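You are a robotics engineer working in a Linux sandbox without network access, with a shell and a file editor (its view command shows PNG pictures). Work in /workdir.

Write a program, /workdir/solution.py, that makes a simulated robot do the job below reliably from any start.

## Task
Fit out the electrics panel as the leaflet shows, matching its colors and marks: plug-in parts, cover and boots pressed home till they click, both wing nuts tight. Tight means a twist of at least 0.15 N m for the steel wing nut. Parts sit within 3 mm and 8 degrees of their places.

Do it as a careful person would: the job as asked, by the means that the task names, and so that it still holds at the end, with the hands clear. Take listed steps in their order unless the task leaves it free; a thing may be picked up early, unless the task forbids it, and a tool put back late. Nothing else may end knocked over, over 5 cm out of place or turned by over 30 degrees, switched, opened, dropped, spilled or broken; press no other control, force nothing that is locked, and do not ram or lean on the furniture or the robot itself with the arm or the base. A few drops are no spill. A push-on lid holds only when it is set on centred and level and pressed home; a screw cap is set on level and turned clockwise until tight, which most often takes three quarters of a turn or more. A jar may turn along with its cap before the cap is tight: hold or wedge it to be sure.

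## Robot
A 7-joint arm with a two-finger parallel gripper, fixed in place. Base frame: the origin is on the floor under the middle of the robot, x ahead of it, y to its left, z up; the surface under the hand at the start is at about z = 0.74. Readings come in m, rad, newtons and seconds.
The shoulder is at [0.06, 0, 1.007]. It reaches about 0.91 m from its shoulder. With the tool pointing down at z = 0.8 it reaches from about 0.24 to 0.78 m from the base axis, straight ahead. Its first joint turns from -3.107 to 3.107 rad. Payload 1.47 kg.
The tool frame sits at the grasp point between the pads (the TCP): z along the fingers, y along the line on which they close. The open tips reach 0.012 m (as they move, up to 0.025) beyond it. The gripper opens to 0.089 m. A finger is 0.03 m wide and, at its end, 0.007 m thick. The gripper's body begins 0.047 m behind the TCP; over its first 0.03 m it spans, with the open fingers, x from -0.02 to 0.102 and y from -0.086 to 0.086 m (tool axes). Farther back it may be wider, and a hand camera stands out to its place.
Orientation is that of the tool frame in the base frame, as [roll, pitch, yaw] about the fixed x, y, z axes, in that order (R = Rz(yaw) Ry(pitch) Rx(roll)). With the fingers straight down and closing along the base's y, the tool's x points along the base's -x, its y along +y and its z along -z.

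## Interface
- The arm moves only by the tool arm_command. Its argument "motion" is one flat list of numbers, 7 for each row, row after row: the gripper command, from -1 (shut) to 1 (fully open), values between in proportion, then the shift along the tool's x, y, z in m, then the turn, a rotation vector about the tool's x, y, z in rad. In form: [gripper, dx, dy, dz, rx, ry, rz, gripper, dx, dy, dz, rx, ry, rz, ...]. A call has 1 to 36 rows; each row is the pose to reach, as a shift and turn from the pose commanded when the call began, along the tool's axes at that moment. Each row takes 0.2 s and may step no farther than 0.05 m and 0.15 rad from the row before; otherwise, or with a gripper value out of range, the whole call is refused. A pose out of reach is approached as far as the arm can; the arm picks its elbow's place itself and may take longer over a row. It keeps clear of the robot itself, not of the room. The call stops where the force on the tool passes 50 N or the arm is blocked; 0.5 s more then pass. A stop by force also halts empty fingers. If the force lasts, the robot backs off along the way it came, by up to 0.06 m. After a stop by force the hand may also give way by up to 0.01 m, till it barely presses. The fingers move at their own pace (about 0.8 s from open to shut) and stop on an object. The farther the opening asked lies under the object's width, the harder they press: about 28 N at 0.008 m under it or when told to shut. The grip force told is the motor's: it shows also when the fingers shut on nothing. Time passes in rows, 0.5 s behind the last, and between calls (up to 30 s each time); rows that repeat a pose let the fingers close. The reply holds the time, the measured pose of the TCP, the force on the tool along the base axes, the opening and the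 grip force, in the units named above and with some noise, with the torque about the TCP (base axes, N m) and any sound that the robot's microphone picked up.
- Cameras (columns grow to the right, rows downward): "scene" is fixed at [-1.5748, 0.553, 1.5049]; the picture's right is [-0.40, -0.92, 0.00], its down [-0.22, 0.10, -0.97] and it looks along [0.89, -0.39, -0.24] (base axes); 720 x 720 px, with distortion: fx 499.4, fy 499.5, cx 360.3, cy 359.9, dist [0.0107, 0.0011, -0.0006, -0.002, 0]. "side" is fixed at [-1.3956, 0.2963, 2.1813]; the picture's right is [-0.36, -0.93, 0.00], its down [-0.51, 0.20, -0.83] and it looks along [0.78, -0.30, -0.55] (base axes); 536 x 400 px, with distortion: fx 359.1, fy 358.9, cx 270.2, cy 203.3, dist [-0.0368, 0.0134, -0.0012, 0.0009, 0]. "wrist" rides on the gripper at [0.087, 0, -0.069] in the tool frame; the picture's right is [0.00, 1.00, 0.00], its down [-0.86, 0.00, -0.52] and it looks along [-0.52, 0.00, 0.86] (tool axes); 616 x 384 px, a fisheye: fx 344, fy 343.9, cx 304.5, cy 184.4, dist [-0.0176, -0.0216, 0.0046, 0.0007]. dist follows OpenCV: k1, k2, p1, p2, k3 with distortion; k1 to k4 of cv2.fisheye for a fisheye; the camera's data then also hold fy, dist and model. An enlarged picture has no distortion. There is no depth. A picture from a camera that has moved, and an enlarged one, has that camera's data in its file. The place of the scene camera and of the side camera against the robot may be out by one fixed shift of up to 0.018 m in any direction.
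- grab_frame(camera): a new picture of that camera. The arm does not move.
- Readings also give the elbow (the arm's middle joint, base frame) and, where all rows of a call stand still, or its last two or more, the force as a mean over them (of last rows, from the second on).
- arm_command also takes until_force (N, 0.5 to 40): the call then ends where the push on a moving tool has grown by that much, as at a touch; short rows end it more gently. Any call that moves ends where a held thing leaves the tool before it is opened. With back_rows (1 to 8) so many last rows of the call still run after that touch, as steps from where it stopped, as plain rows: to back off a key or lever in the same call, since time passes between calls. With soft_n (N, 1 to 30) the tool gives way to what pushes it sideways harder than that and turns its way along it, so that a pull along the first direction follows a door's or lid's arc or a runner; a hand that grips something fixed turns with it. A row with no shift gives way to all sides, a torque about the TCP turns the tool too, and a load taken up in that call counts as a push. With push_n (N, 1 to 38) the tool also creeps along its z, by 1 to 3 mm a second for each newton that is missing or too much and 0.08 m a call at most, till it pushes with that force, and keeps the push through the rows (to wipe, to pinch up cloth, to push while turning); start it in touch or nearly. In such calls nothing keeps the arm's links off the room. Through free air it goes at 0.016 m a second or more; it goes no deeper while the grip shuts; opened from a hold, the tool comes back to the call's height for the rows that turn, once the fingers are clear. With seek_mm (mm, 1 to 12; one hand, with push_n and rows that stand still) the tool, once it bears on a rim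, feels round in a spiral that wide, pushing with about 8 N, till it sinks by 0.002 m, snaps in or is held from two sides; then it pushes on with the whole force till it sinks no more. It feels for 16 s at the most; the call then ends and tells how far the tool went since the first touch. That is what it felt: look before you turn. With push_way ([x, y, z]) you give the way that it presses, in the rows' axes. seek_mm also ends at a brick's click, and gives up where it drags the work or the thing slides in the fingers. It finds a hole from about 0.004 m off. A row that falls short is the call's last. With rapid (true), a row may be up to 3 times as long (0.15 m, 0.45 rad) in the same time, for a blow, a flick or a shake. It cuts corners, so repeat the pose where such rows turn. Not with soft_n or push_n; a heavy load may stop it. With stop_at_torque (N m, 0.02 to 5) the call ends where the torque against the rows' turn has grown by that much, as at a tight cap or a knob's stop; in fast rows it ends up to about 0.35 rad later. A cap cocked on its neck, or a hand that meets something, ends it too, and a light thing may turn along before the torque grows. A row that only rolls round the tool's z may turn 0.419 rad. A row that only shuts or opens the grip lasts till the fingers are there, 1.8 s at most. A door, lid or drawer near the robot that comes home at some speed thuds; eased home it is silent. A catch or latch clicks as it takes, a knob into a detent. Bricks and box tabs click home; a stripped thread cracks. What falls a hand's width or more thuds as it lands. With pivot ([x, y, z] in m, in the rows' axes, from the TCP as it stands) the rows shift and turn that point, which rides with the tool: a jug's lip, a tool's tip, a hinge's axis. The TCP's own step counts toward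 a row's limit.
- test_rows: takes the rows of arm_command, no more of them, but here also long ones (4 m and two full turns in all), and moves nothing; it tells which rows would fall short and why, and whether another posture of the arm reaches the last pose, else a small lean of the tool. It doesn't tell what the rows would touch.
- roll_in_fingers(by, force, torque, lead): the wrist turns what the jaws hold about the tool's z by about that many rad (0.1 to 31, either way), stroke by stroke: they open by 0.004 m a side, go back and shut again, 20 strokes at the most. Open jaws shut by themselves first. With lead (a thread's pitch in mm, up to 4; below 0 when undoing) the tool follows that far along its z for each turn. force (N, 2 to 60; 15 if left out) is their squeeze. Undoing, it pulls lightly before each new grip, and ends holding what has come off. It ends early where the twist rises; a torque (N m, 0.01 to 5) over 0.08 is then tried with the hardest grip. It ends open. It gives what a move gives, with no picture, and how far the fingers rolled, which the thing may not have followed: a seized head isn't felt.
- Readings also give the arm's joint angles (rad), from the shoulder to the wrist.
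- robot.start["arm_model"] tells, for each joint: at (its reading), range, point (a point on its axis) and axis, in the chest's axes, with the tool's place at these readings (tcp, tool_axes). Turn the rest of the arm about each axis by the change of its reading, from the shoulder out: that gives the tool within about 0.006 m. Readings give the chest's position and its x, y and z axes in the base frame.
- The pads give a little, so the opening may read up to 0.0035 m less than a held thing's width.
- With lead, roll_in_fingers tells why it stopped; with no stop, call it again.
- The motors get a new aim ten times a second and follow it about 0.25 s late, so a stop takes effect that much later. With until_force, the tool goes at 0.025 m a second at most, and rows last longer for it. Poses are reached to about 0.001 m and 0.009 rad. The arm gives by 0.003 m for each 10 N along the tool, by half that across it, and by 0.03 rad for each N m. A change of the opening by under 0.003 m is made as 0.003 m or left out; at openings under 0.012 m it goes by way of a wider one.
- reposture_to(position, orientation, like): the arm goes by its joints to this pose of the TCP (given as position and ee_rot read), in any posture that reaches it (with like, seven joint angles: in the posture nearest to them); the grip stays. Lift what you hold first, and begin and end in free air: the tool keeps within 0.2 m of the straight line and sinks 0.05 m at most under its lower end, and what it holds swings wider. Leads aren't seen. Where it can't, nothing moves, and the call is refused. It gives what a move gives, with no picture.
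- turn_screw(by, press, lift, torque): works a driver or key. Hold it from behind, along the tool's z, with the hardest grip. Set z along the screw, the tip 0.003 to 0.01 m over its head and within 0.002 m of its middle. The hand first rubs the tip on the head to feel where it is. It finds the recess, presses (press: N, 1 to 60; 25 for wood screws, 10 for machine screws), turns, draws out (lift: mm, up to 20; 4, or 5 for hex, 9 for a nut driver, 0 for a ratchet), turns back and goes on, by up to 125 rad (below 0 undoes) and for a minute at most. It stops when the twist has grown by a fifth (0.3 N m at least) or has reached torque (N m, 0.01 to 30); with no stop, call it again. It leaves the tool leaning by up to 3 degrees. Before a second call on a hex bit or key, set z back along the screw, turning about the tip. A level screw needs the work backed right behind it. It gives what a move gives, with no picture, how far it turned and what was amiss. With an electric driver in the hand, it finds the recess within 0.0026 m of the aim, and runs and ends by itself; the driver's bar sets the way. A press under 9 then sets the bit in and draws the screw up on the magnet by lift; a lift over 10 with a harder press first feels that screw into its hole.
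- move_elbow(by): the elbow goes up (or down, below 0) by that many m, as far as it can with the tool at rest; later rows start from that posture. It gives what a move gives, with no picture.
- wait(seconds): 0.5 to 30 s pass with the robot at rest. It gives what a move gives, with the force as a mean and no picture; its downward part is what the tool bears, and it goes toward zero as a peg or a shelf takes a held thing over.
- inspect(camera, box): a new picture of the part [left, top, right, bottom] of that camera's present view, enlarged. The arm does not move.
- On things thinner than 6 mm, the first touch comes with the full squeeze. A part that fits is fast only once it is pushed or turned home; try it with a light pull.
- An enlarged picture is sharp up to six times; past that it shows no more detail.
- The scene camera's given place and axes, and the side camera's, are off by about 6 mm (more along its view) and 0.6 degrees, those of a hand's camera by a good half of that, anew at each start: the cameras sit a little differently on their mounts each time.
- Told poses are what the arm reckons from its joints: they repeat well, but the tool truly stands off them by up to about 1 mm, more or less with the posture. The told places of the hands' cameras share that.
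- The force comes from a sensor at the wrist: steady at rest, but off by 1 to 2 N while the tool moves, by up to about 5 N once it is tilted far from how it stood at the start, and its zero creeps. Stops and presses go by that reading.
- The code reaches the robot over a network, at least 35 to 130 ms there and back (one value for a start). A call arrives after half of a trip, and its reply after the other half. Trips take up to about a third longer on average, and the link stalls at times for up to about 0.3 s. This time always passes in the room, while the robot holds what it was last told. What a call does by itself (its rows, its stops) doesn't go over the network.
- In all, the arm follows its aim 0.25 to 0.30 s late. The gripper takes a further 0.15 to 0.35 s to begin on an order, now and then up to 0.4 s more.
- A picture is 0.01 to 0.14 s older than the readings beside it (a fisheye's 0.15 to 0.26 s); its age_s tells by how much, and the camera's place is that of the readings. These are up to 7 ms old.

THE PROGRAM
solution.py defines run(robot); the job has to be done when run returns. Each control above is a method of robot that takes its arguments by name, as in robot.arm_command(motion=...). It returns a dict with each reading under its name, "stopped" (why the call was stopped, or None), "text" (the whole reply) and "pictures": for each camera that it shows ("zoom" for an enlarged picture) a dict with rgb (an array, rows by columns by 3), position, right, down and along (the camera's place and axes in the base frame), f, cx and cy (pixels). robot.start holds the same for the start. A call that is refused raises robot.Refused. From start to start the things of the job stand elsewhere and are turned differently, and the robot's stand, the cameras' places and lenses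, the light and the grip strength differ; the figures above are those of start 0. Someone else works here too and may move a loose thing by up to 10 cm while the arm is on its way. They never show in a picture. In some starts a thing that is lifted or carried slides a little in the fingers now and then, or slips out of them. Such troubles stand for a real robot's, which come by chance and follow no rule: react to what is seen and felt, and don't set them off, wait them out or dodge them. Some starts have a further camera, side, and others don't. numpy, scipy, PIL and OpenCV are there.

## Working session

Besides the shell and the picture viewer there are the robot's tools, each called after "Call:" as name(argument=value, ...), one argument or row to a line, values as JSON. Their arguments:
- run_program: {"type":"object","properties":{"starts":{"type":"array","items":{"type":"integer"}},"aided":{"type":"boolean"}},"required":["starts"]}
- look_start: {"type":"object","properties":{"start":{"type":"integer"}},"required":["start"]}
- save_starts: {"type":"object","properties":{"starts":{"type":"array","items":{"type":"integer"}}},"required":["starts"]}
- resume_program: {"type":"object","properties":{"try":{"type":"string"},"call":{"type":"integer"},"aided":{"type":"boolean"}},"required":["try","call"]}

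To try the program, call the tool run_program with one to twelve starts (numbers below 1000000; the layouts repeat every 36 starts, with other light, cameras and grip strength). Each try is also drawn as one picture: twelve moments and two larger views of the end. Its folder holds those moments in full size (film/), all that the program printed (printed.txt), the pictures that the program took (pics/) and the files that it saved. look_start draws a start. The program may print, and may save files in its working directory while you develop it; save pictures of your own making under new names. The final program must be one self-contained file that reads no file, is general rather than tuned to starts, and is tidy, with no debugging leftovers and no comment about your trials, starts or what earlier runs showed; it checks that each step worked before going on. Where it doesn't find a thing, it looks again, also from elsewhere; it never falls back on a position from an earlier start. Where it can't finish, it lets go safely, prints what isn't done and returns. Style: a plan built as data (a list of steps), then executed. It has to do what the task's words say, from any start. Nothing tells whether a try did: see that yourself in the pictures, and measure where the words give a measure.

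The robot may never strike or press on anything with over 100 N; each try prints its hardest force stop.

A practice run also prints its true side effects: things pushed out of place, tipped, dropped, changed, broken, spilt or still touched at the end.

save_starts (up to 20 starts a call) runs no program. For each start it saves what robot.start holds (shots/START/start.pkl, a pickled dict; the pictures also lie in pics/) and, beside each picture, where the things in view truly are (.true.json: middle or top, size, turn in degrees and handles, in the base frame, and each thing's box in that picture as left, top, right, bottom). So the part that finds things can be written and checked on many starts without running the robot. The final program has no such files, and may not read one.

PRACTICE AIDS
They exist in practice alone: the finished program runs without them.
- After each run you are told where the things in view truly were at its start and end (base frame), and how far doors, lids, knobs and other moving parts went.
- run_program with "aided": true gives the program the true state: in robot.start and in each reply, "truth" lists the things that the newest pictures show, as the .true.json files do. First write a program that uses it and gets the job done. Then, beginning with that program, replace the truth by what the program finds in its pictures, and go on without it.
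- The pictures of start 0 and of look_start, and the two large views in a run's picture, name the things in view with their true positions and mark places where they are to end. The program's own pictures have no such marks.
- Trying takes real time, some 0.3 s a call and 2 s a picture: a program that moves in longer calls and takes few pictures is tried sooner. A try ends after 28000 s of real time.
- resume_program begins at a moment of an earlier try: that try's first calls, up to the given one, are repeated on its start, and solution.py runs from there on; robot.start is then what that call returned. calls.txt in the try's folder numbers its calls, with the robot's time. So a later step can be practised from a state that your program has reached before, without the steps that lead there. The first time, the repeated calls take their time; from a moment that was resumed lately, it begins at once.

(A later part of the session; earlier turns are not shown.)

```bash
cd /workdir && cat src/30_vision.py src/35_search.py src/40_arm.py
```

```text
# ---------------------------------------------------------------- pictures

# Colours as shares of the table's, with the spread of their hue and of their lightness.
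PAINTS = {
    'slate': ((0.42, 0.48, 0.62), 0.035, 0.4), 'black': ((0.28, 0.29, 0.34), 0.035, 0.5),
    'white': ((1.15, 1.21, 1.38), 0.016, 0.3), 'metal': ((1.0, 1.06, 1.25), 0.018, 0.6),
    'clear': ((0.78, 0.81, 0.87), 0.011, 0.3), 'blue': ((0.33, 0.58, 1.17), 0.035, 0.6),
    'red': ((1.05, 0.32, 0.34), 0.035, 0.5), 'rust': ((0.87, 0.37, 0.27), 0.035, 0.4),
    'orange': ((1.14, 0.62, 0.19), 0.035, 0.5), 'yellow': ((1.2, 1.1, 0.42), 0.022, 0.4),
    'beige': ((1.11, 0.96, 0.73), 0.012, 0.35), 'wood': ((0.82, 0.65, 0.47), 0.016, 0.5),
    'green': ((0.37, 0.92, 0.56), 0.04, 0.5), 'table': ((1.0, 1.0, 1.0), 0.008, 0.4),
}


def tone(rgb):
    total = rgb.sum(-1, keepdims=True) + 0.06
    return np.concatenate([(rgb[..., ::2] + 0.02) / total, np.log(total)], -1)


def table_tint(rgb):
    """The colour of the table, taken as the commonest of the warm, light ones in a picture."""
    pixels = rgb[::4, ::4].reshape(-1, 3)
    warmth = pixels[:, 1] - pixels[:, 2] + 0.2 * pixels.sum(1)
    return np.median(pixels[warmth >= np.percentile(warmth, 70)], axis=0)


def camera_pose(picture):
    T = shift(np.asarray(picture['position']) * 1000)
    T[:3, :3] = Rotation.from_matrix(np.column_stack([picture[axis] for axis in ('right', 'down', 'along')])).as_matrix()
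    return T


class View:
    """An undistorted picture with the pose of the camera that took it."""

    def __init__(self, picture, mount=np.eye(4), cover=(), tint=None):
        self.rgb = np.asarray(picture['rgb'], np.float32)
        self.tint = tint if tint is not None else table_tint(self.rgb)
        self.told = camera_pose(picture)
        self.focal, self.centre = picture['f'], np.array([picture['cx'], picture['cy']])
        self.cover = list(cover)
        self.layers = {}
        self.lines = np.zeros((*self.rgb.shape[:2], 2), np.float32)
        self.remount(mount)

    def remount(self, mount):
        self.pose = self.told @ mount
        self.eye = self.pose[:3, 3]

    def project(self, points):
        local = (points - self.eye) @ self.pose[:3, :3]
        return local[..., :2] / np.maximum(local[..., 2:], 1.0) * self.focal + self.centre

    def rays(self, pixels):
        flat = (np.asarray(pixels, float) - self.centre) / self.focal
        return np.concatenate([flat, np.ones_like(flat[..., :1])], -1) @ self.pose[:3, :3].T

    def ground(self, pixels, height):
        rays = self.rays(pixels)
        return self.eye + rays * ((height - self.eye[2]) / np.minimum(rays[..., 2:], -1e-3))

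    def scale(self, point):
        """Pixels to the millimetre at a point."""
        return self.focal / max((point - self.eye) @ self.pose[:3, 2], 1.0)

    def holds(self, pixels, border=2):
        size = np.array(self.rgb.shape[1::-1])
        return ((pixels > border) & (pixels < size - 1 - border)).all(-1)

    def slopes(self, blur):
        """Colour gradients; the root evens them out between dark and bright things."""
        blur = 2 ** (round(2 * np.log2(np.clip(blur, 1, 12))) / 2)
        if blur not in self.layers:
            soft = cv2.GaussianBlur(16 * np.sqrt(self.rgb + 8), (0, 0), blur)
            self.layers[blur] = [cv2.Sobel(soft, cv2.CV_32F, *d) * (blur / 8) for d in ((1, 0), (0, 1))]
        return self.layers[blur]

    def likeness(self, paint):
        """How near each pixel comes to a paint, from 0 to 1."""
        if 'tone' not in self.layers:
            self.layers['tone'] = tone(cv2.GaussianBlur(self.rgb, (0, 0), 1.0) / self.tint)
        if paint not in self.layers:
            colour, hue, light = PAINTS[paint]
            glare = (tone(np.array(colour)) - tone(np.array(PAINTS['white'][0])))[:2]
            spread = np.diag([hue, hue, light]) ** 2
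            spread[:2, :2] += np.outer(glare, glare) * 0.22 ** 2
            off = (self.layers['tone'] - tone(np.array(colour))) @ np.linalg.cholesky(np.linalg.inv(spread))
            self.layers[paint] = (1 / (1 + (off ** 2).sum(-1) / 4) ** 2).astype(np.float32)
        return self.layers[paint]

    def contrast(self, pixels, normals, blur):
        """Strength of the edges that cross the normals at these pixels."""
        dx, dy = (sample(layer, pixels) for layer in self.slopes(blur))
        nx, ny = normals[..., :1], normals[..., 1:]
        across = np.linalg.norm(dx * nx + dy * ny, axis=-1)
        return np.maximum(across - 1.5 * np.linalg.norm(dy * nx - dx * ny, axis=-1), 0)

    def discount(self, shape, T, others=()):
        """Notes where a known thing's edges run, so that they don't speak for another."""
        points, pixels, normals, _ = self.edges(shape, T, others)
        for point, pixel, (x, y) in zip(points, pixels, normals):
            scale = self.scale(point)
            ends = np.rint(pixel + np.outer((1, -1), (y, -x)) * scale * shape.step / 2).astype(int).tolist()
            cv2.line(self.lines, *ends, (x * x - y * y, 2 * x * y), int(min(2 * scale, 4 + scale)) + 1)

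    def novelty(self, pixels, normals):
        x, y = normals.T
        alike = (sample(self.lines, pixels) * np.column_stack([x * x - y * y, 2 * x * y])).sum(-1)
        return 1 - 0.75 * np.clip(alike, 0, 1) ** 4

    def edges(self, shape, T, others=()):
        points, along, outer = shape.outline(T, self.eye, [*self.cover, *others])
        pixels = self.project(points)
        tangent = unit(self.project(points + 0.1 * along) - pixels)
        keep = self.holds(pixels, 4)
        return points[keep], pixels[keep], (tangent[:, ::-1] * (1, -1))[keep], outer[keep]


def sample(image, pixels):
    flat = np.asarray(pixels, np.float32).reshape(-1, 2)
    count = len(flat)
    flat = np.resize(flat, (count // 1024 + 1, 1024, 2))
    values = cv2.remap(image, flat, None, cv2.INTER_LINEAR, borderMode=cv2.BORDER_REPLICATE)
    return values.reshape(-1, *image.shape[2:])[:count].reshape(pixels.shape[:-1] + image.shape[2:])


def match_edges(view, shape, T, reach, others=()):
    """Pairs the model's edges with the picture's: points, lever rows (mm to mm), offsets and weights."""
    points, pixels, normals, outer = view.edges(shape, T, others)
    if not len(points):
        return np.zeros((0, 3)), np.zeros((0, 3)), np.zeros(0), np.zeros(0)
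    scale = view.scale(points.mean(0))
    width = max(reach * scale, 2.0)
    steps = np.linspace(-width, width, 21)
    line = pixels[:, None] + normals[:, None] * steps[:, None]
    strength = view.contrast(line, normals[:, None], width / 6)
    peak = (strength[:, 1:-1] >= strength[:, :-2]) & (strength[:, 1:-1] > strength[:, 2:])
    merit = peak * np.sqrt(strength[:, 1:-1]) * np.exp(-1.2 * (steps[1:-1] / width) ** 2)
    rows, best = np.arange(len(points)), merit.argmax(1) + 1
    before, at, after = (strength[rows, best + k] for k in (-1, 0, 1))
    offset = steps[best] + 0.5 * (after - before) / np.maximum(2 * at - before - after, 1e-6) * width / 10
    weight = (merit.max(1) > 0) * at ** 2 / (at ** 2 + 25) * np.where(outer, 1.0, 0.6)
    local = (points - view.eye) @ view.pose[:3, :3]
    rows = np.column_stack([normals, -(normals * local[:, :2]).sum(1) / local[:, 2]])
    rows = rows * view.focal / local[:, 2:] / scale @ view.pose[:3, :3].T
    return points, rows, np.clip(offset, -width, width) / scale, weight


def robust_step(rows, offsets, weights, reach, prior, drift):
    """Least squares that drops outliers; the prior pulls the unknowns toward -drift."""
    step = np.zeros(rows.shape[1])
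    for limit in (1.2, 0.8, 0.6, 0.5):
        trust = weights * np.maximum(1 - ((offsets - rows @ step) / (limit * reach)) ** 2, 0) ** 2
        trust /= (0.3 + 0.5 * reach) ** 2
        step = np.linalg.solve(rows.T @ (rows * trust[:, None]) + prior,
                               rows.T @ (trust * offsets) - prior @ drift)
    return step


def fit(shape, T, views, slack, reaches=(3, 2, 1, 0.6, 0.4), others=(), axes=np.eye(3)):
    """Moves a pose until its edges lie on those in the views.

    The slack tells how far it may shift (mm) along and turn (degrees) about the given axes.
    """
    prior = np.diag(1 / (np.array(slack) * [1, 1, 1, DEG, DEG, DEG]) ** 2)
    drift = np.zeros(6)
    for reach in reaches:
        middle = carry(T, shape.middle)
        points, rows, offsets, weights = joined([match_edges(v, shape, T, reach, others) for v in views])
        rows = np.hstack([rows @ axes, np.cross(points - middle, rows) @ axes])
        step = robust_step(rows, offsets, weights, reach, prior, drift)
        drift += step
        T = shift(middle + axes @ step[:3]) @ spin(axes @ step[3:]) @ shift(-middle) @ T
    return T


def fit_mount(sightings, mount, T, reaches):
    """Finds how the camera sits on its mount together with the pose of the panel."""
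    prior = np.diag(1 / np.array([50, 50, 50, 0.002, 0.002, 1, 8, 8, 8, 0.02, 0.02, 0.02]) ** 2)
    for reach in reaches:
        blocks = []
        for view, shape, held in sightings:
            view.remount(mount)
            points, rows, offsets, weights = match_edges(view, shape, T if held is None else held, reach)
            axes = view.pose[:3, :3]
            panel = np.hstack([rows, np.cross(points - T[:3, 3], rows)]) * (held is None)
            camera = -np.hstack([rows @ axes, np.cross(points - view.eye, rows) @ axes])
            blocks.append((np.hstack([panel, camera]), offsets, weights))
        drift = np.r_[0, 0, 0, np.cross(Z, T[:3, 2])[:2], 0, mount[:3, 3], rotvec(mount)]
        step = robust_step(*joined(blocks), reach, prior, drift)
        T = shift(T[:3, 3] + step[:3]) @ spin(step[3:6]) @ shift(-T[:3, 3]) @ T
        mount = mount @ shift(step[6:9]) @ spin(step[9:])
    for view, _, _ in sightings:
        view.remount(mount)
    return mount, T


def agreement(kind, T, view, blur, others=(), offsets=np.zeros((1, 2)), most=400):
    """How well a view shows a thing's edges and its paints at each pixel offset, and how much of it is in view."""
    points, pixels, normals, outer = (a[::1 + len(a) // most] for a in view.edges(kind.shape, T, others))
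    spots, weights, paints = kind.shape.faces(T, view.eye, [*view.cover, *others])
    spots = view.project(spots)
    weights = weights * view.holds(spots)
    if len(points) < 5 or not weights.any():
        return np.zeros((2, len(offsets))), 0.0
    pixels = pixels + offsets[:, None]
    strength = view.contrast(pixels, normals, blur * view.scale(points.mean(0))) ** 2
    support = strength / (strength + kind.edge ** 2) * view.novelty(pixels, normals)
    edges = np.average(support, axis=1, weights=np.where(outer, 1.0, 0.4))
    colours = sum(sample(view.likeness(paint), spots[paints == paint] + offsets[:, None]) @ weights[paints == paint]
                  for paint in set(paints))
    return np.array([edges, colours / weights.sum()]), weights.sum()


def rating(kind, T, views, others=(), play=0.8):
    """How well the views agree with a thing at this pose, from 0 to 1; each view may be off by some play."""
    total, weight = np.zeros(2), 1e-6
    for view in views:
        steps = np.linspace(-play, play, 5) * view.scale(T[:3, 3])
        shares, seen = agreement(kind, T, view, 0.3, others, np.array(list(itertools.product(steps, steps))), 200)
        total, weight = total + seen * shares[:, shares[0].argmax()], weight + seen
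    return total[0] / weight * np.sqrt(total[1] / weight)


def sweep(kind, view, point, reach, others=(), rests=None):
    """Rough poses in which a thing may lie near a point, the likeliest first."""
    grain = kind.shape.radius / 11
    steps = np.arange(-(reach // grain), reach // grain + 1) * grain
    moves = np.array([(x, y, 0) for x in steps for y in steps])
    middle = point + kind.rests[0][2, 3] * Z
    offsets = view.project(middle + moves) - view.project(middle)
    found = []
    for rest in rests or kind.rests:
        turns = kind.turns if abs(rest[2, 2]) > 0.99 else 1
        for yaw in np.arange(0, 360 / turns, 12 if turns < 12 else 360):
            T = shift(point) @ spin(yaw * DEG * Z) @ rest
            edges, colours = agreement(kind, T, view, 0.7 * grain, others, offsets, most=70)[0]
            merit = edges * np.sqrt(colours)
            found.append((merit.max(), shift(moves[merit.argmax()]) @ T))
    return [T for _, T in sorted(found, key=lambda item: -item[0])]


def settle(kind, T, views, others=(), loose=1.0):
    """Fits a rough pose of a lying thing to the views."""
    grain = kind.shape.radius / 11
    reaches = np.geomspace(2 * grain, max(0.5, 1.2 / max(view.scale(T[:3, 3]) for view in views)), 5)
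    tilt = loose if len(kind.rests) > 1 else 0.1
    return fit(kind.shape, T, views, (10, 10, 0.3 * loose, tilt, tilt, 15), reaches, others)


def blobs(kind, view, height, count, others=()):
    """Places where a view has most of a kind's chief paint outside other things, with how much."""
    size = 0.7 * np.sqrt(np.ptp(carry(kind.rests[0], kind.shape.hull)[:, :2], axis=0).prod())
    size *= view.scale(view.ground(np.array(view.rgb.shape[1::-1]) / 2, height))
    paint = view.likeness(kind.paint).copy()
    for shape, T in others:
        corners = np.clip(view.project(carry(T, shape.hull)), -9000, 9000)
        cv2.fillConvexPoly(paint, cv2.convexHull(corners.astype(np.int32)), 0)
    shrink = min(1.0, 12 / size)
    paint, bare = (cv2.resize(image, None, fx=shrink, fy=shrink, interpolation=cv2.INTER_AREA)
                   for image in (paint, view.likeness('table')))
    size *= shrink
    merit = cv2.GaussianBlur(paint, (0, 0), 0.35 * size) - 0.7 * cv2.GaussianBlur(paint, (0, 0), size)
    rows, columns = np.nonzero((merit == ndimage.maximum_filter(merit, int(1.5 * size))) & (merit > 0.04))
    best = np.argsort(-merit[rows, columns])[:count]
    rows, columns = rows[best], columns[best]
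    points = view.ground((np.column_stack([columns, rows]) + 0.5) / shrink - 0.5, height)
    return list(zip(merit[rows, columns], points, cv2.GaussianBlur(bare, (0, 0), 1.3 * size)[rows, columns]))


def find_leaflet(panel, views):
    """The leaflet's pose: where its foot parts white paper from bare table, behind the panel."""
    grid = np.array(list(itertools.product(range(260, 380, 6), range(-180, 181, 8))))
    along = np.linspace(-205, 205, 11)
    paper = [(-93, y, 6) for y in along] + [(-96 + h / 2, y, h) for y in (-205, 205) for h in range(15, 90, 15)]
    table = [(-102, y, 0) for y in along] + [(x, y, 0) for y in (-220, 220) for x in range(-96, -66, 6)]
    best = (0.0, None)
    for yaw in np.arange(-15, 16, 2) * DEG:
        total = seen = 0
        for view, (paint, spots) in itertools.product(views, (('metal', paper), ('table', table))):
            pixels = view.project(carry(panel, carry(spin(yaw * Z), spots) + np.c_[grid, 0 * grid[:, 0]][:, None]))
            inside = view.holds(pixels)
            total, seen = total + (sample(view.likeness(paint), pixels) * inside).sum(1), seen + inside.sum(1)
        merit = total / (seen + 5)
        if merit.max() > best[0]:
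            best = merit.max(), panel @ shift(*grid[merit.argmax()], 0) @ spin(yaw * Z)
    return best[1]


# ---------------------------------------------------------------- the arm

LENS = shift(87, 0, -69) @ spin(-0.5428 * Y) @ spin(90 * DEG * Z)
TABLE = 740.0


def hand_pose(point, face, lean=0.0):
    """The tool at a point with its camera on the side `face` and its fingers pointing that way by `lean`."""
    return frame(level(face), -Z, point) @ spin(lean * Y)


class Chain:
    """The arm's kinematics."""

    def __init__(self, start):
        model = start['arm_model']
        axes, origin = np.array(start['chest axes']).T, np.array(start['chest position']) * 1000
        self.zero, self.limits = np.array(model['at']), np.array(model['range'])
        self.points = np.array(model['point']) * 1000 @ axes.T + origin
        self.axes = unit(model['axis']) @ axes.T
        self.tool = shift(axes @ np.array(model['tcp']) * 1000 + origin)
        self.tool[:3, :3] = Rotation.from_matrix(axes @ np.array(model['tool_axes']).T).as_matrix()

    def forward(self, q):
        T, points, axes = np.eye(4), [], []
        for point, axis, angle in zip(self.points, self.axes, q - self.zero):
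            points.append(carry(T, point))
            axes.append(T[:3, :3] @ axis)
            joint = spin(axis * angle)
            joint[:3, 3] = point - joint[:3, :3] @ point
            T = T @ joint
        return T @ self.tool, np.array(points), np.array(axes)

    def solve(self, goal, near=None):
        """Joint angles with the elbow up (or near given ones) and every joint well inside its range, or None."""
        wrist = carry(goal, (0, 0, -250)) - self.points[0]
        if np.linalg.norm(wrist) > 790:
            return None
        q = np.array([heading(wrist), 0.2, 0, 1.4, 0, 1.2, 0]) if near is None else near
        low, high = self.limits[:, 0] + 0.12, self.limits[:, 1] - 0.12
        low[6], high[6] = -np.inf, np.inf
        pull = np.diag([0, 0, 2e-4, 0, 1e-5, 0, 0]) * (near is None)
        for _ in range(40):
            T, points, axes = self.forward(q)
            error = np.r_[(goal[:3, 3] - T[:3, 3]) / 300, cv2.Rodrigues(goal[:3, :3] @ T[:3, :3].T)[0].ravel()]
            J = np.hstack([np.cross(axes, T[:3, 3] - points) / 300, axes]).T
            step = np.linalg.solve(J.T @ J + pull + 1e-3 * np.eye(7), J.T @ error - pull @ q)
            before, q = q, np.clip(q + step / max(1.0, np.abs(step).max() / 0.5), low, high)
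            if np.abs(q - before).max() < 0.01:
                break
        q[6] = (q[6] + np.pi) % (2 * np.pi) - np.pi
        return q if np.linalg.norm(error) < 0.012 and abs(q[6]) < self.limits[6, 1] - 0.2 else None

    def swing(self, first, last, depth=2):
        """Postures that lead from one to another without the tool sagging or swinging wide."""
        A, B, M = (self.forward(q)[0] for q in (first, last, (first + last) / 2))
        off = M[:3, 3] - (A[:3, 3] + B[:3, 3]) / 2
        if depth and (not -25 < off[2] < 50 or np.linalg.norm(off) > 120):
            middle = self.solve(shift(-off[2] * Z) @ M, (first + last) / 2)
            if middle is not None:
                return self.swing(first, middle, depth - 1) + self.swing(middle, last, depth - 1)
        return [last]


class Trouble(Exception):
    """A step didn't go as planned."""


class Arm:
    """Moves the tool to poses and takes pictures."""

    def __init__(self, robot):
        self.robot, self.chain = robot, Chain(robot.start)
        self.mount, self.sounds = np.eye(4), []
        self.lens = robot.start['pictures']['wrist']
        self.read(robot.start)
        self.aim, self.opening, self.seat = self.pose, self.gap, inverse(self.pose) @ camera_pose(self.lens)

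    def read(self, reply):
        self.reply, self.still = reply, False
        self.pose = shift(np.array(reply['position']) * 1000)
        self.pose[:3, :3] = Rotation.from_euler('xyz', reply['ee_rot']).as_matrix()
        self.gap, self.force = reply['finger_gap'] * 1000, np.array(reply['ft_force'])
        self.joints = np.array(reply['joint angles'])
        self.sounds += [line for line in reply['text'].splitlines() if line.startswith('heard')]

    def heard(self, *words):
        return any(word in sound for sound in self.sounds for word in words)

    def send(self, poses, **options):
        """Goes through poses; tells whether it came to the end of them."""
        grip = float(np.clip(self.opening / 44.4 - 1, -1, 1))
        for first in range(0, len(poses), 36):
            rows = [inverse(self.aim) @ T for T in poses[first:first + 36]]
            motion = [float(value) for T in rows for value in (grip, *T[:3, 3] / 1000, *rotvec(T))]
            self.read(self.robot.arm_command(motion=motion, **options))
            if self.reply['stopped']:
                self.aim = self.pose
                return False
            self.aim = self.aim @ rows[-1]
        return True

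    def line(self, goal, step=20.0, turn=0.1, rest=0, **options):
        return self.send(between(self.aim, goal, step, turn) + [goal] * rest, **options)

    def touch(self, goal, force, step=2.5):
        """Goes straight toward a pose until something resists; tells how far short of it the tool is."""
        way, lag = unit(goal[:3, 3] - self.aim[:3, 3]), self.aim[:3, 3] - self.pose[:3, 3]
        start, goal = (shift(lag - (lag @ way) * way) @ T for T in (self.aim, goal))
        arrived = self.send(between(start, goal, step, 0.1), until_force=force)
        short = (goal[:3, 3] - self.pose[:3, 3]) @ way
        self.aim = goal if arrived else shift(-short * way) @ goal
        return short

    def push(self, floor, limit):
        """Bears straight down till there is a click, the force is at its limit or the tool is at the floor."""
        self.rest()
        start, zero, self.sounds = self.aim, self.force, []
        while not self.heard('snap', 'click') and self.pose[2, 3] > floor and (self.force - zero)[2] < limit - 2:
            force = self.force - zero
            ease = np.clip(force[:2] / 7, -1, 1) * (force[2] > 4)
            if not self.line(shift(*ease, -np.clip((limit - force[2]) / 3.5, 1.2, 2.4)) @ self.aim, rest=1):
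                break
        self.rest()
        self.line(shift((self.pose[2, 3] - start[2, 3]) * Z) @ start)
        return self.heard('snap', 'click')

    def grip(self, opening):
        if opening != self.opening:
            self.opening = opening
            self.send([self.aim] * 2)

    def route(self, goal, obstacles, load):
        """The lowest free way to a pose: where to rise to, and the postures from there."""
        hand = joined([hand_boxes(round(self.gap)), *load])
        for height in TABLE + np.array([0, 60, 90, 130, 180, 240, 320, 400]):
            start, end = (shift(max(height - T[2, 3], 0) * Z) @ T for T in (self.aim, goal))
            first, last = self.chain.solve(start, self.joints), self.chain.solve(end)
            if first is None or last is None:
                continue
            stops = self.chain.swing(first, last)
            way = [q for a, b in zip([first] + stops, stops) for q in np.linspace(a, b, 2 + int(abs(b - a).max() / 0.07))]
            if all(clearance(moved(hand, self.chain.forward(q)[0]), obstacles, horizon=13)[0] > 12 for q in way):
                return start, stops
        raise Trouble('there is no free way')

    def travel(self, goal, obstacles, load=()):
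        distance, angle = apart(self.aim, goal)
        if distance > 8 or angle > 0.15:
            start, stops = self.route(goal, obstacles, load)
            if start[2, 3] > self.aim[2, 3] + 1:
                self.line(start, step=30)
            for posture in stops:
                self.reposture(posture, goal)
        if not np.allclose(self.aim, goal, atol=1e-3):
            self.line(goal, step=30)
            self.confirm(goal)

    def reposture(self, posture, goal, depth=2):
        """Goes to a posture by the joints, in two legs where the arm won't do it in one."""
        T = self.chain.forward(posture)[0]
        T = goal if apart(T, goal)[0] < 5 else T
        try:
            self.read(self.robot.reposture_to(position=(T[:3, 3] / 1000).tolist(), like=posture.tolist(),
                                              orientation=Rotation.from_matrix(T[:3, :3]).as_euler('xyz').tolist()))
        except self.robot.Refused as refusal:
            if not depth:
                raise Trouble(f'the arm refused a move ({refusal})')
            for leg in ((self.joints + posture) / 2, posture):
                self.reposture(leg, goal, depth - 1)
        self.aim = T
        self.confirm(T)

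    def confirm(self, goal):
        distance, angle = apart(self.pose, goal)
        if distance > 6 or angle > 0.06:
            self.aim = self.pose
            raise Trouble(f'the arm fell short ({self.reply["stopped"]})')

    def rest(self):
        if not self.still:
            self.read(self.robot.wait(seconds=0.5))
            self.still = True

    def camera(self):
        return self.pose @ self.seat @ self.mount

    def pixel(self, points):
        """Where points lie in the wrist camera's fisheye picture."""
        local = carry(inverse(self.camera()), points)
        angle = np.arctan2(np.linalg.norm(local[..., :2], axis=-1), local[..., 2])
        bent = angle * np.polyval([*self.lens['dist'][::-1], 1], angle ** 2)
        return unit(local[..., :2]) * bent[..., None] * self.lens['f'] + (self.lens['cx'], self.lens['cy'])

    def picture(self, points, margin=0.0):
        """An enlarged picture that holds these points."""
        self.rest()
        points = np.atleast_2d(points)
        pixels = self.pixel(points)
        margin *= self.lens['f'] / np.linalg.norm(points.mean(0) - self.camera()[:3, 3])
        size = np.array(self.lens['rgb'].shape[1::-1])
        low = np.clip(pixels.min(0) - margin, 0, size - 20)
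        high = np.clip(pixels.max(0) + margin, low + 20, size)
        return self.robot.inspect(camera='wrist', box=[float(v) for v in (*low, *high)])['pictures']['zoom']


def between(A, B, step, turn):
    """Poses from A to B, without A."""
    distance, angle = apart(A, B)
    count = max(1, int(np.ceil(max(distance / step, angle / turn))))
    way, twist = B[:3, 3] - A[:3, 3], rotvec(inverse(A) @ B)
    return [shift(way * k / count) @ A @ spin(twist * k / count) for k in range(1, count + 1)]
```

```bash
cd /workdir && cat src/50_bench.py src/55_planner.py
```

```text
# ---------------------------------------------------------------- what is where

SURE = 0.42


class Thing:
    def __init__(self, name, pose=None):
        self.name, self.kind, self.pose = name, KINDS[name], pose
        self.shape, self.fixed, self.handled, self.whereabouts = self.kind.shape, False, False, None

    def lose(self):
        if self.pose is not None:
            self.whereabouts, self.pose = self.middle(), None

    def middle(self):
        return carry(self.pose, self.shape.middle)


class Bench:
    """The things on the table, and the looking that keeps track of them."""

    def __init__(self, arm):
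        self.arm, self.tint = arm, None
        self.panel = Thing('panel')
        self.panel.fixed = True
        self.things = [self.panel]

    def known(self, *without):
        return [thing for thing in self.things if thing.pose is not None and thing not in without]

    def named(self, name):
        return next(thing for thing in self.things if thing.name == name)

    def others(self, *without):
        return [(thing.shape, thing.pose) for thing in self.known(*without)]

    def table(self):
        return TABLE if self.panel.pose is None else self.panel.pose[2, 3]

    def obstacles(self, *without):
        top = (np.array([[0, 0, self.table() - 100]]), np.eye(3)[None], np.array([[2000, 2000, 100]]))
        return joined([top, self.clutter(*without)]) if self.known(*without) else top

    def clutter(self, *without):
        return joined([moved(thing.shape.cases, thing.pose, 0.0 if thing.fixed else 1.5) for thing in self.known(*without)])

    def view(self, points, margin):
        arm = self.arm
        picture = arm.picture(points, margin)
        return View(picture, arm.mount, [(hand_shape(round(arm.gap)), arm.pose)], self.tint)

    def face(self, point, distance, side, tilt):
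        """Brings the camera to look at a point from one side, or from as near to that as the arm can."""
        obstacles = self.obstacles()
        tries = [(turn, tip) for turn in (0, 25, -25, 50, -50, 90, -90, 150) for tip in (0, -15, 15, -30, 30, -45, -60, -80)]
        for turn, tip in sorted(tries, key=lambda t: abs(t[0]) * (0.3 + np.sin(tilt)) + abs(t[1]) * 1.5):
            towards, slant = side + turn * DEG, tilt + tip * DEG
            T = hand_pose((0, 0, 0), towards, 20 * DEG - slant)
            T[:3, 3] = point + distance * (level(towards) * np.sin(slant) + Z * np.cos(slant)) - carry(T, LENS[:3, 3])
            if abs(slant) > 56 * DEG or clearance(moved(hand_boxes(89), T), obstacles, horizon=16)[0] < 15:
                continue
            if self.arm.chain.solve(T) is not None:
                try:
                    return self.arm.travel(T, obstacles)
                except Trouble:
                    continue
        raise Trouble('the camera cannot get there')

    def find_panel(self):
        kind = self.panel.kind
        for angle in (20, 60, -25, 105, -70):
            point = 520 * level(angle * DEG) + TABLE * Z
            self.face(point, 560, angle * DEG, 0)
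            view = self.view(point, 300)
            rough = [T for _, spot, _ in blobs(KINDS['ignition unit'], view, TABLE + DECK, 3)
                     for T in sweep(kind, view, spot - DECK * Z, 110)[:2]]
            rated = [(rating(kind, T, [view]), T) for T in (settle(kind, T, [view]) for T in rough)]
            if rated and max(merit for merit, _ in rated) > 0.45:
                T = max(rated, key=lambda item: item[0])[1]
                self.panel.pose = frame(level(heading(T[:3, 0])), Z, T[:3, 3])
                return
        raise Trouble('the panel is nowhere to be seen')

    def calibrate(self):
        """Measures the panel's place and the camera's seat from four sides."""
        arm, sightings = self.arm, []
        centre, ahead = carry(self.panel.pose, (0, 0, 15)), heading(self.panel.pose[:3, 0])
        for side, tilt in ((115, 38), (0, 0), (0, 35), (-115, 38)):
            self.face(centre, 380, ahead + side * DEG, tilt * DEG)
            sightings.append((self.view(centre, 140), PANEL, None))
        self.face(carry(self.panel.pose, (60, -330, 0)), 300, ahead, 0)
        for gap in (24, 70):
            arm.grip(gap)
            fingers = self.view(carry(arm.pose, (0, 0, 5)), gap / 2 + 18)
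            fingers.cover = []
            sightings.append((fingers, hand_shape(round(arm.gap, 1)), arm.pose))
        arm.mount, self.panel.pose = fit_mount(sightings, arm.mount, self.panel.pose, (5, 4, 3, 2, 1.5, 1, 0.7, 0.5))
        views = [view for view, shape, _ in sightings if shape is PANEL]
        if rating(self.panel.kind, self.panel.pose, views) < 0.45:
            raise Trouble('the panel could not be measured')

    def floor(self, thing, point):
        """The height of what a thing would lie on at a point."""
        if thing.name in ('pad', 'bar') and not thing.handled:
            return self.table() + 15
        if thing.shape.radius > 60 and not thing.handled:
            return self.table()
        bearers = [other for other in self.known(thing) if other.fixed or other.name in ('rest', 'rack', 'cradle')]
        centres, axes, halves = joined([moved(other.shape.cases, other.pose) for other in bearers])
        local = np.einsum('kij,ki->kj', axes, np.c_[point[:2] - centres[:, :2], np.zeros(len(centres))])
        tops = centres[:, 2] + (np.abs(axes[:, 2]) * halves).sum(1)
        return tops[(np.abs(local) < halves).all(1)].max(initial=self.table())

    def grounded(self, thing):
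        """A thing's pose, set exactly on what it lies on if its measured one is near to that."""
        standing = thing.kind.firm and thing.pose[2, 2] > 0.98
        foot = thing.pose[2, 3] if standing else carry(thing.pose, thing.shape.hull)[:, 2].min()
        sunk = self.floor(thing, thing.middle()) - foot
        return shift(sunk * Z) @ thing.pose if -0.8 < sunk < 2.5 else thing.pose

    def guesses(self, thing, view, views, point, reach, tries=3):
        """Rated poses in which a thing may lie near a point."""
        others = self.others(thing)
        point = np.r_[point[:2], self.floor(thing, point)]
        views = [v for v in views if v.holds(v.project(point), -thing.shape.radius * v.scale(point) / 2)]
        rough = sweep(thing.kind, view, point, reach, others)[:tries]
        return [(rating(thing.kind, T, views, others), T)
                for T in (settle(thing.kind, T, views, others, 5.0 if len(views) > 1 else 0.5) for T in rough)]

    def candidates(self, thing, views, count):
        """Rated poses of a thing at those places, on the panel and off it, where the views show most of its paint."""
        kind, places = thing.kind, {True: [], False: []}
        top = self.floor(thing, np.zeros(3)) + carry(kind.rests[0], kind.shape.hull)[:, 2].max() * 0.8
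        masks = [(other.shape, other.pose) for other in self.known(thing, self.panel) if other.name != 'rest']
        masks.append((SOCKET_ROW, self.panel.pose))
        spots = [(merit * (1 - np.abs(view.project(point) / view.rgb.shape[0] - 0.5).max() ** 4 * 8), point, bare, view)
                 for view in views for merit, point, bare in blobs(kind, view, top, 20, masks)]
        for _, point, bare, view in sorted(spots, key=lambda spot: -spot[0]):
            x, y, _ = carry(inverse(self.panel.pose), point)
            inside = bool(abs(x) < 108 and abs(y - 3) < 162)
            near = any(np.linalg.norm(point - other) < 0.8 * kind.shape.radius for other, _ in places[inside])
            if (inside or bare > 0.2) and not near:
                places[inside].append((point, view))
        return [max(self.guesses(thing, view, views, point, 0.6 * kind.shape.radius), key=lambda guess: guess[0])
                for point, view in places[True][:count] + places[False][:count]]

    def take_stock(self, things, views):
        """Finds things in the views, one sort after the other."""
        for name in dict.fromkeys(thing.name for thing in things):
            wanted = [thing for thing in things if thing.name == name]
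            found = self.candidates(wanted[0], views, 2 if wanted[0].shape.radius > 30 else 4 + len(wanted))
            for merit, T in sorted(found, key=lambda guess: -guess[0]):
                if wanted and merit > 0.25 and not self.clashes(wanted[0], T):
                    wanted.pop().pose = T

    def clashes(self, thing, T):
        """Whether a thing at this pose would lie deep inside another."""
        core, depth = moved(thing.shape.cases, T), max(4.5, thing.shape.radius / 4)
        return any(clearance(core, moved(other.shape.cases, other.pose))[0] < -depth for other in self.known(thing))

    def overlook(self):
        """Pictures of the whole table from above."""
        views = []
        for k, y in enumerate((-440, -220, 0, 220, 440)):
            for x in (-120, 130)[::1 if k % 2 else -1]:
                point = carry(self.panel.pose, (x, y, 0))
                self.face(point, 520, heading(point), 0)
                views.append(self.view(point, 165))
                views[-1].discount(PANEL, self.panel.pose)
        return views

    def survey(self, things):
        views = self.overlook()
        self.tint = np.median([view.tint for view in views], axis=0)
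        for view in views:
            view.tint = self.tint
        self.things += [Thing('leaflet', find_leaflet(self.panel.pose, views)), *things]
        self.take_stock(things, views)

    def examine(self, thing):
        """Looks at a thing closely from two sides, measures its pose and rates it."""
        kind, middle, others = thing.kind, thing.middle(), self.others(thing)
        lying = abs(thing.pose[2, 2]) < 0.7
        side, views = heading(thing.pose[:3, 2] if lying else middle), []
        turn = 100 * DEG * np.sign(np.sin(heading(middle) - side) + 1e-9)
        for towards in (side, side + turn):
            self.face(middle, 190 + 1.5 * kind.shape.radius, towards, 32 * DEG)
            views.append(self.view(middle, kind.shape.radius + 10))
        pose = fit(kind.shape, thing.pose, views, (6, 6, 6, 10, 10, 10), (6, 4, 3, 2, 1), others)
        starts = [(T, (3, 3, 3, 8, 8, 8), 0.0) for T in kind.lookalikes(pose)]
        if len(kind.rests) == 1:
            flat = frame(level(heading(pose[:3, 0])), Z, pose[:3, 3])
            starts += [(T, (3, 3, 3, 0.1, 0.1, 8), 0.05) for T in kind.lookalikes(flat)]
        poses = [(fit(kind.shape, T, views, slack, (3, 2, 1.4, 1, 0.6, 0.4), others), bonus) for T, slack, bonus in starts]
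        merit, thing.pose = max(((rating(kind, T, views, others) + bonus, T) for T, bonus in poses), key=lambda item: item[0])
        thing.pose = self.grounded(thing)
        return merit

    def search(self, thing, point):
        """Looks for a thing round a point."""
        views = []
        for turn in (-70, 70):
            self.face(point, 450, heading(point) + turn * DEG, 14 * DEG)
            views.append(self.view(point, 135 + thing.shape.radius))
            views[-1].discount(PANEL, self.panel.pose)
        return self.try_out(thing, self.candidates(thing, views, 4))

    def try_out(self, thing, candidates):
        """Looks closely at the likeliest candidates until one is the thing."""
        for merit, T in sorted(candidates, key=lambda guess: -guess[0])[:3]:
            if merit > 0.25 and not self.clashes(thing, T):
                thing.pose = T
                if self.examine(thing) > SURE:
                    return True
                thing.pose = None
        return False

    def locate(self, thing):
        """Makes sure of where a thing lies: where it was, near there, or anywhere on the table."""
        if thing.pose is not None and self.examine(thing) > SURE:
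            return
        thing.lose()
        if thing.whereabouts is not None and self.search(thing, np.r_[thing.whereabouts[:2], self.table()]):
            return
        if not self.try_out(thing, self.candidates(thing, self.overlook(), 8)):
            raise Trouble(f'the {thing.name} is nowhere to be seen')


# ---------------------------------------------------------------- choosing grips

PLAY, RELEASE, HOVER = 4.5, 3.5, 35.0


@functools.lru_cache(maxsize=64)
def jaw_boxes(width, play):
    """The room that the hand takes while it shuts on a part or lets go of it."""
    return joined([hand_boxes(width), hand_boxes(width + 2 * play)])


def way_up(T):
    """The way up that keeps within the plane of the pads."""
    return unit(Z - T[2, 1] * T[:3, 1])


class Spot:
    """A pose of a part, and how well the hand gets at it there with each grip."""

    def __init__(self, chain, kind, pose, obstacles, play, anchor):
        self.chain, self.pose, self.obstacles, self.play, self.anchor = chain, pose, obstacles, play, anchor
        self.grips, costs, axes = kind.grips
        upward = pose[2, :3] @ axes
        lean, roll = np.arccos(np.clip(-upward[:, 2], -1, 1)) / DEG, np.arcsin(np.clip(abs(upward[:, 1]), 0, 1)) / DEG
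        sight = np.arcsin(upward @ unit((87, 0, -90))) / DEG
        self.effort = costs / 2 + (lean / 55) ** 2 + (roll / 18) ** 2 + (np.maximum(30 - sight, 0) / 22) ** 2
        self.effort[(lean > 76) | (roll > 28) | (sight < 8)] = np.inf
        self.tightness = functools.lru_cache(maxsize=None)(self._tightness)
        self.reaches = functools.lru_cache(maxsize=None)(self._reaches)

    def _tightness(self, index):
        grip = self.grips[index]
        T = self.pose @ grip.base
        room = clearance(moved(jaw_boxes(grip.width, self.play), T), self.obstacles, grip.shifts[0] @ T[:3, :3].T)
        return np.where(room > 0.4, 1 / (np.abs(room) + 0.5) - 0.22, np.inf)

    def _reaches(self, index, offset):
        T = self.pose @ self.grips[index].base @ shift(self.grips[index].shifts[0][offset])
        posture = self.chain.solve(T)
        return posture is not None and self.chain.solve(shift(1.5 * HOVER * way_up(T)) @ T, posture) is not None


Move = collections.namedtuple('Move', 'cost hold width spot')
NO_MOVE = Move(np.inf, None, None, None)


def link(start, ends, bound=np.inf):
    """The best hold that serves both where a part lies and at one of the spots where it is wanted."""
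    best = NO_MOVE._replace(cost=bound)
    efforts = np.array([start.effort + end.effort for end in ends])
    for which, index in zip(*np.unravel_index(np.argsort(efforts, axis=None), efforts.shape)):
        if efforts[which, index] >= best.cost:
            break
        grip, end = start.grips[index], ends[which]
        shifts, poorness = grip.shifts
        if not len(shifts) or np.isinf(end.tightness(index)).all():
            continue
        costs = efforts[which, index] + poorness + start.tightness(index) + end.tightness(index)
        offset = costs.argmin()
        if costs[offset] < best.cost and start.reaches(index, offset) and end.reaches(index, offset):
            best = Move(costs[offset], grip.base @ shift(shifts[offset]), grip.width, end)
    return best if best.spot else NO_MOVE


class Planner:
    """Finds the next move of a part toward its place, by way of halts where one grip won't do."""

    def __init__(self, bench):
        self.bench = bench

    def spots(self, thing, poses, play=PLAY, anchor=None):
        obstacles = self.bench.obstacles(thing)
        return [Spot(self.bench.arm.chain, thing.kind, T, obstacles, play, anchor) for T in poses]

    def seats(self, thing, pose, anchor):
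        """The spots at which a part is let go in its seat; some parts need their firm grip there."""
        kind = thing.kind
        spots = self.spots(thing, kind.twins(pose)[:8], RELEASE, anchor)
        for spot in spots if kind.firm else ():
            spot.effort[[grip.width != kind.firm or grip.turn != 0 for grip in spot.grips]] = np.inf
        return spots

    def vacant(self, thing, T, *without):
        """Whether nothing is in the way of a part at this pose."""
        boxes = moved(thing.shape.cases, T)
        return all(clearance(boxes, moved(other.shape.cases, other.pose), horizon=9)[0] > (-0.6 if other.fixed else 8)
                   for other in self.bench.known(thing, *without))

    def laid(self, thing, places, anchor=None, rests=None):
        """Spots at which a part lies steadily at these places."""
        kind = thing.kind
        poses = [place @ T for place in places for rest in rests or kind.rests[:kind.steady] for T in kind.twins(rest)[:2]]
        return self.spots(thing, [T for T in poses if self.vacant(thing, T)], anchor=anchor)

    def tops(self, names, turns=12):
        """Places on top of fitted parts."""
        return [other.pose @ shift(other.shape.hull[:, 2].max() * Z) @ spin(2 * np.pi * k / turns * Z)
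                for other in self.bench.known() if other.fixed and other.name in names for k in range(turns)]

    def corners(self):
        """Places where a fuse lies across a corner, so that the fingers can reach below it."""
        blocks = [(self.bench.panel.pose @ shift(-62, -59.5, DECK), 27.7, 117)]
        blocks += [(place, 49, 77) for place in self.tops(['ignition unit'], 1)]
        return [T @ shift(x, y, 0) @ spin(heading(np.sign([-y, x])) * Z) @ shift(0, 9.4, 0)
                for T, length, width in blocks for x, y in rectangle(0, 0, length, width)]

    def clearings(self, thing, count=3):
        """Places on the table with the most room round them."""
        bench = self.bench
        points = [carry(bench.panel.pose, (x, y, 0)) for x in range(-140, 141, 20) for y in range(-420, 421, 20)]
        points = np.array([point for point in points if 330 < np.hypot(*point[:2]) < 660])
        probe = (np.array([[0, 0, 50.0]]), np.eye(3)[None], np.array([[1, 1, 48.0]]))
        room, places = clearance(probe, bench.clutter(thing), points, horizon=200.0), []
        for _ in range(count):
            point = points[room.argmax()]
            places += [shift(point) @ spin(k * 30 * DEG * Z) for k in range(12)]
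            room[np.linalg.norm(points - point, axis=1) < 120] = 0
        return places

    def perches(self, thing):
        """Raised spots at which a small part can be taken with a leaning hand."""
        if thing.name.endswith('fuse'):
            places = self.corners()
        else:
            places = self.tops(['relay', 'ignition unit'] if thing.name == 'wing nut' else ['ignition unit'])
        return self.laid(thing, places if thing.shape.radius < 35 else [], self.bench.panel)

    def floors(self, thing):
        return self.laid(thing, self.clearings(thing))

    def stands(self, thing):
        """Spots at which a part stands upright, ready for its firm grip."""
        if thing.name == 'wing nut':
            return self.laid(thing, self.tops(['relay', 'ignition unit']), self.bench.panel, UPRIGHT)[::2]
        rack = self.bench.named('rack')
        poses = [T for k in range(6) for T in thing.kind.twins(rack.pose @ shift(0, 30 * (k - 2.5), RACK_TOP))]
        return self.spots(thing, [T for T in poses if self.vacant(thing, T, rack)], anchor=rack)

    def toward(self, thing, start, goals):
        """The move to one of the goals, or to a halt from which the next move gets there."""
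        best = link(start, goals)
        cost = best.cost
        for halts in (self.perches, self.floors) if cost > 4.5 else ():
            rough = [((start.effort + halt.effort).min() + min((halt.effort + goal.effort).min() for goal in goals), halt)
                     for halt in halts(thing)]
            for least, halt in sorted(rough, key=lambda item: item[0]):
                if least + 2 >= cost:
                    break
                first = link(start, [halt], cost - 2)
                total = 2 + first.cost + (link(halt, goals, cost - 2 - first.cost).cost if first.spot else 0)
                if total < cost:
                    best, cost = first, total
            if best.spot:
                break
        return best

    def next_move(self, thing, goals):
        start, = self.spots(thing, [thing.pose])
        move = link(start, goals) if thing.kind.firm else self.toward(thing, start, goals)
        if thing.kind.firm and not move.spot:
            onward = [(link(stand, goals).cost, stand) for stand in self.stands(thing)]
            for cost, stand in onward:
                stand.effort += cost - min(cost for cost, _ in onward) if cost < np.inf else cost
            move = self.toward(thing, start, [stand for _, stand in onward]) if onward else move
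        if not move.spot:
            move = link(start, self.floors(thing))
        if not move.spot:
            raise Trouble(f'there is no way to grip the {thing.name}')
        return move
```

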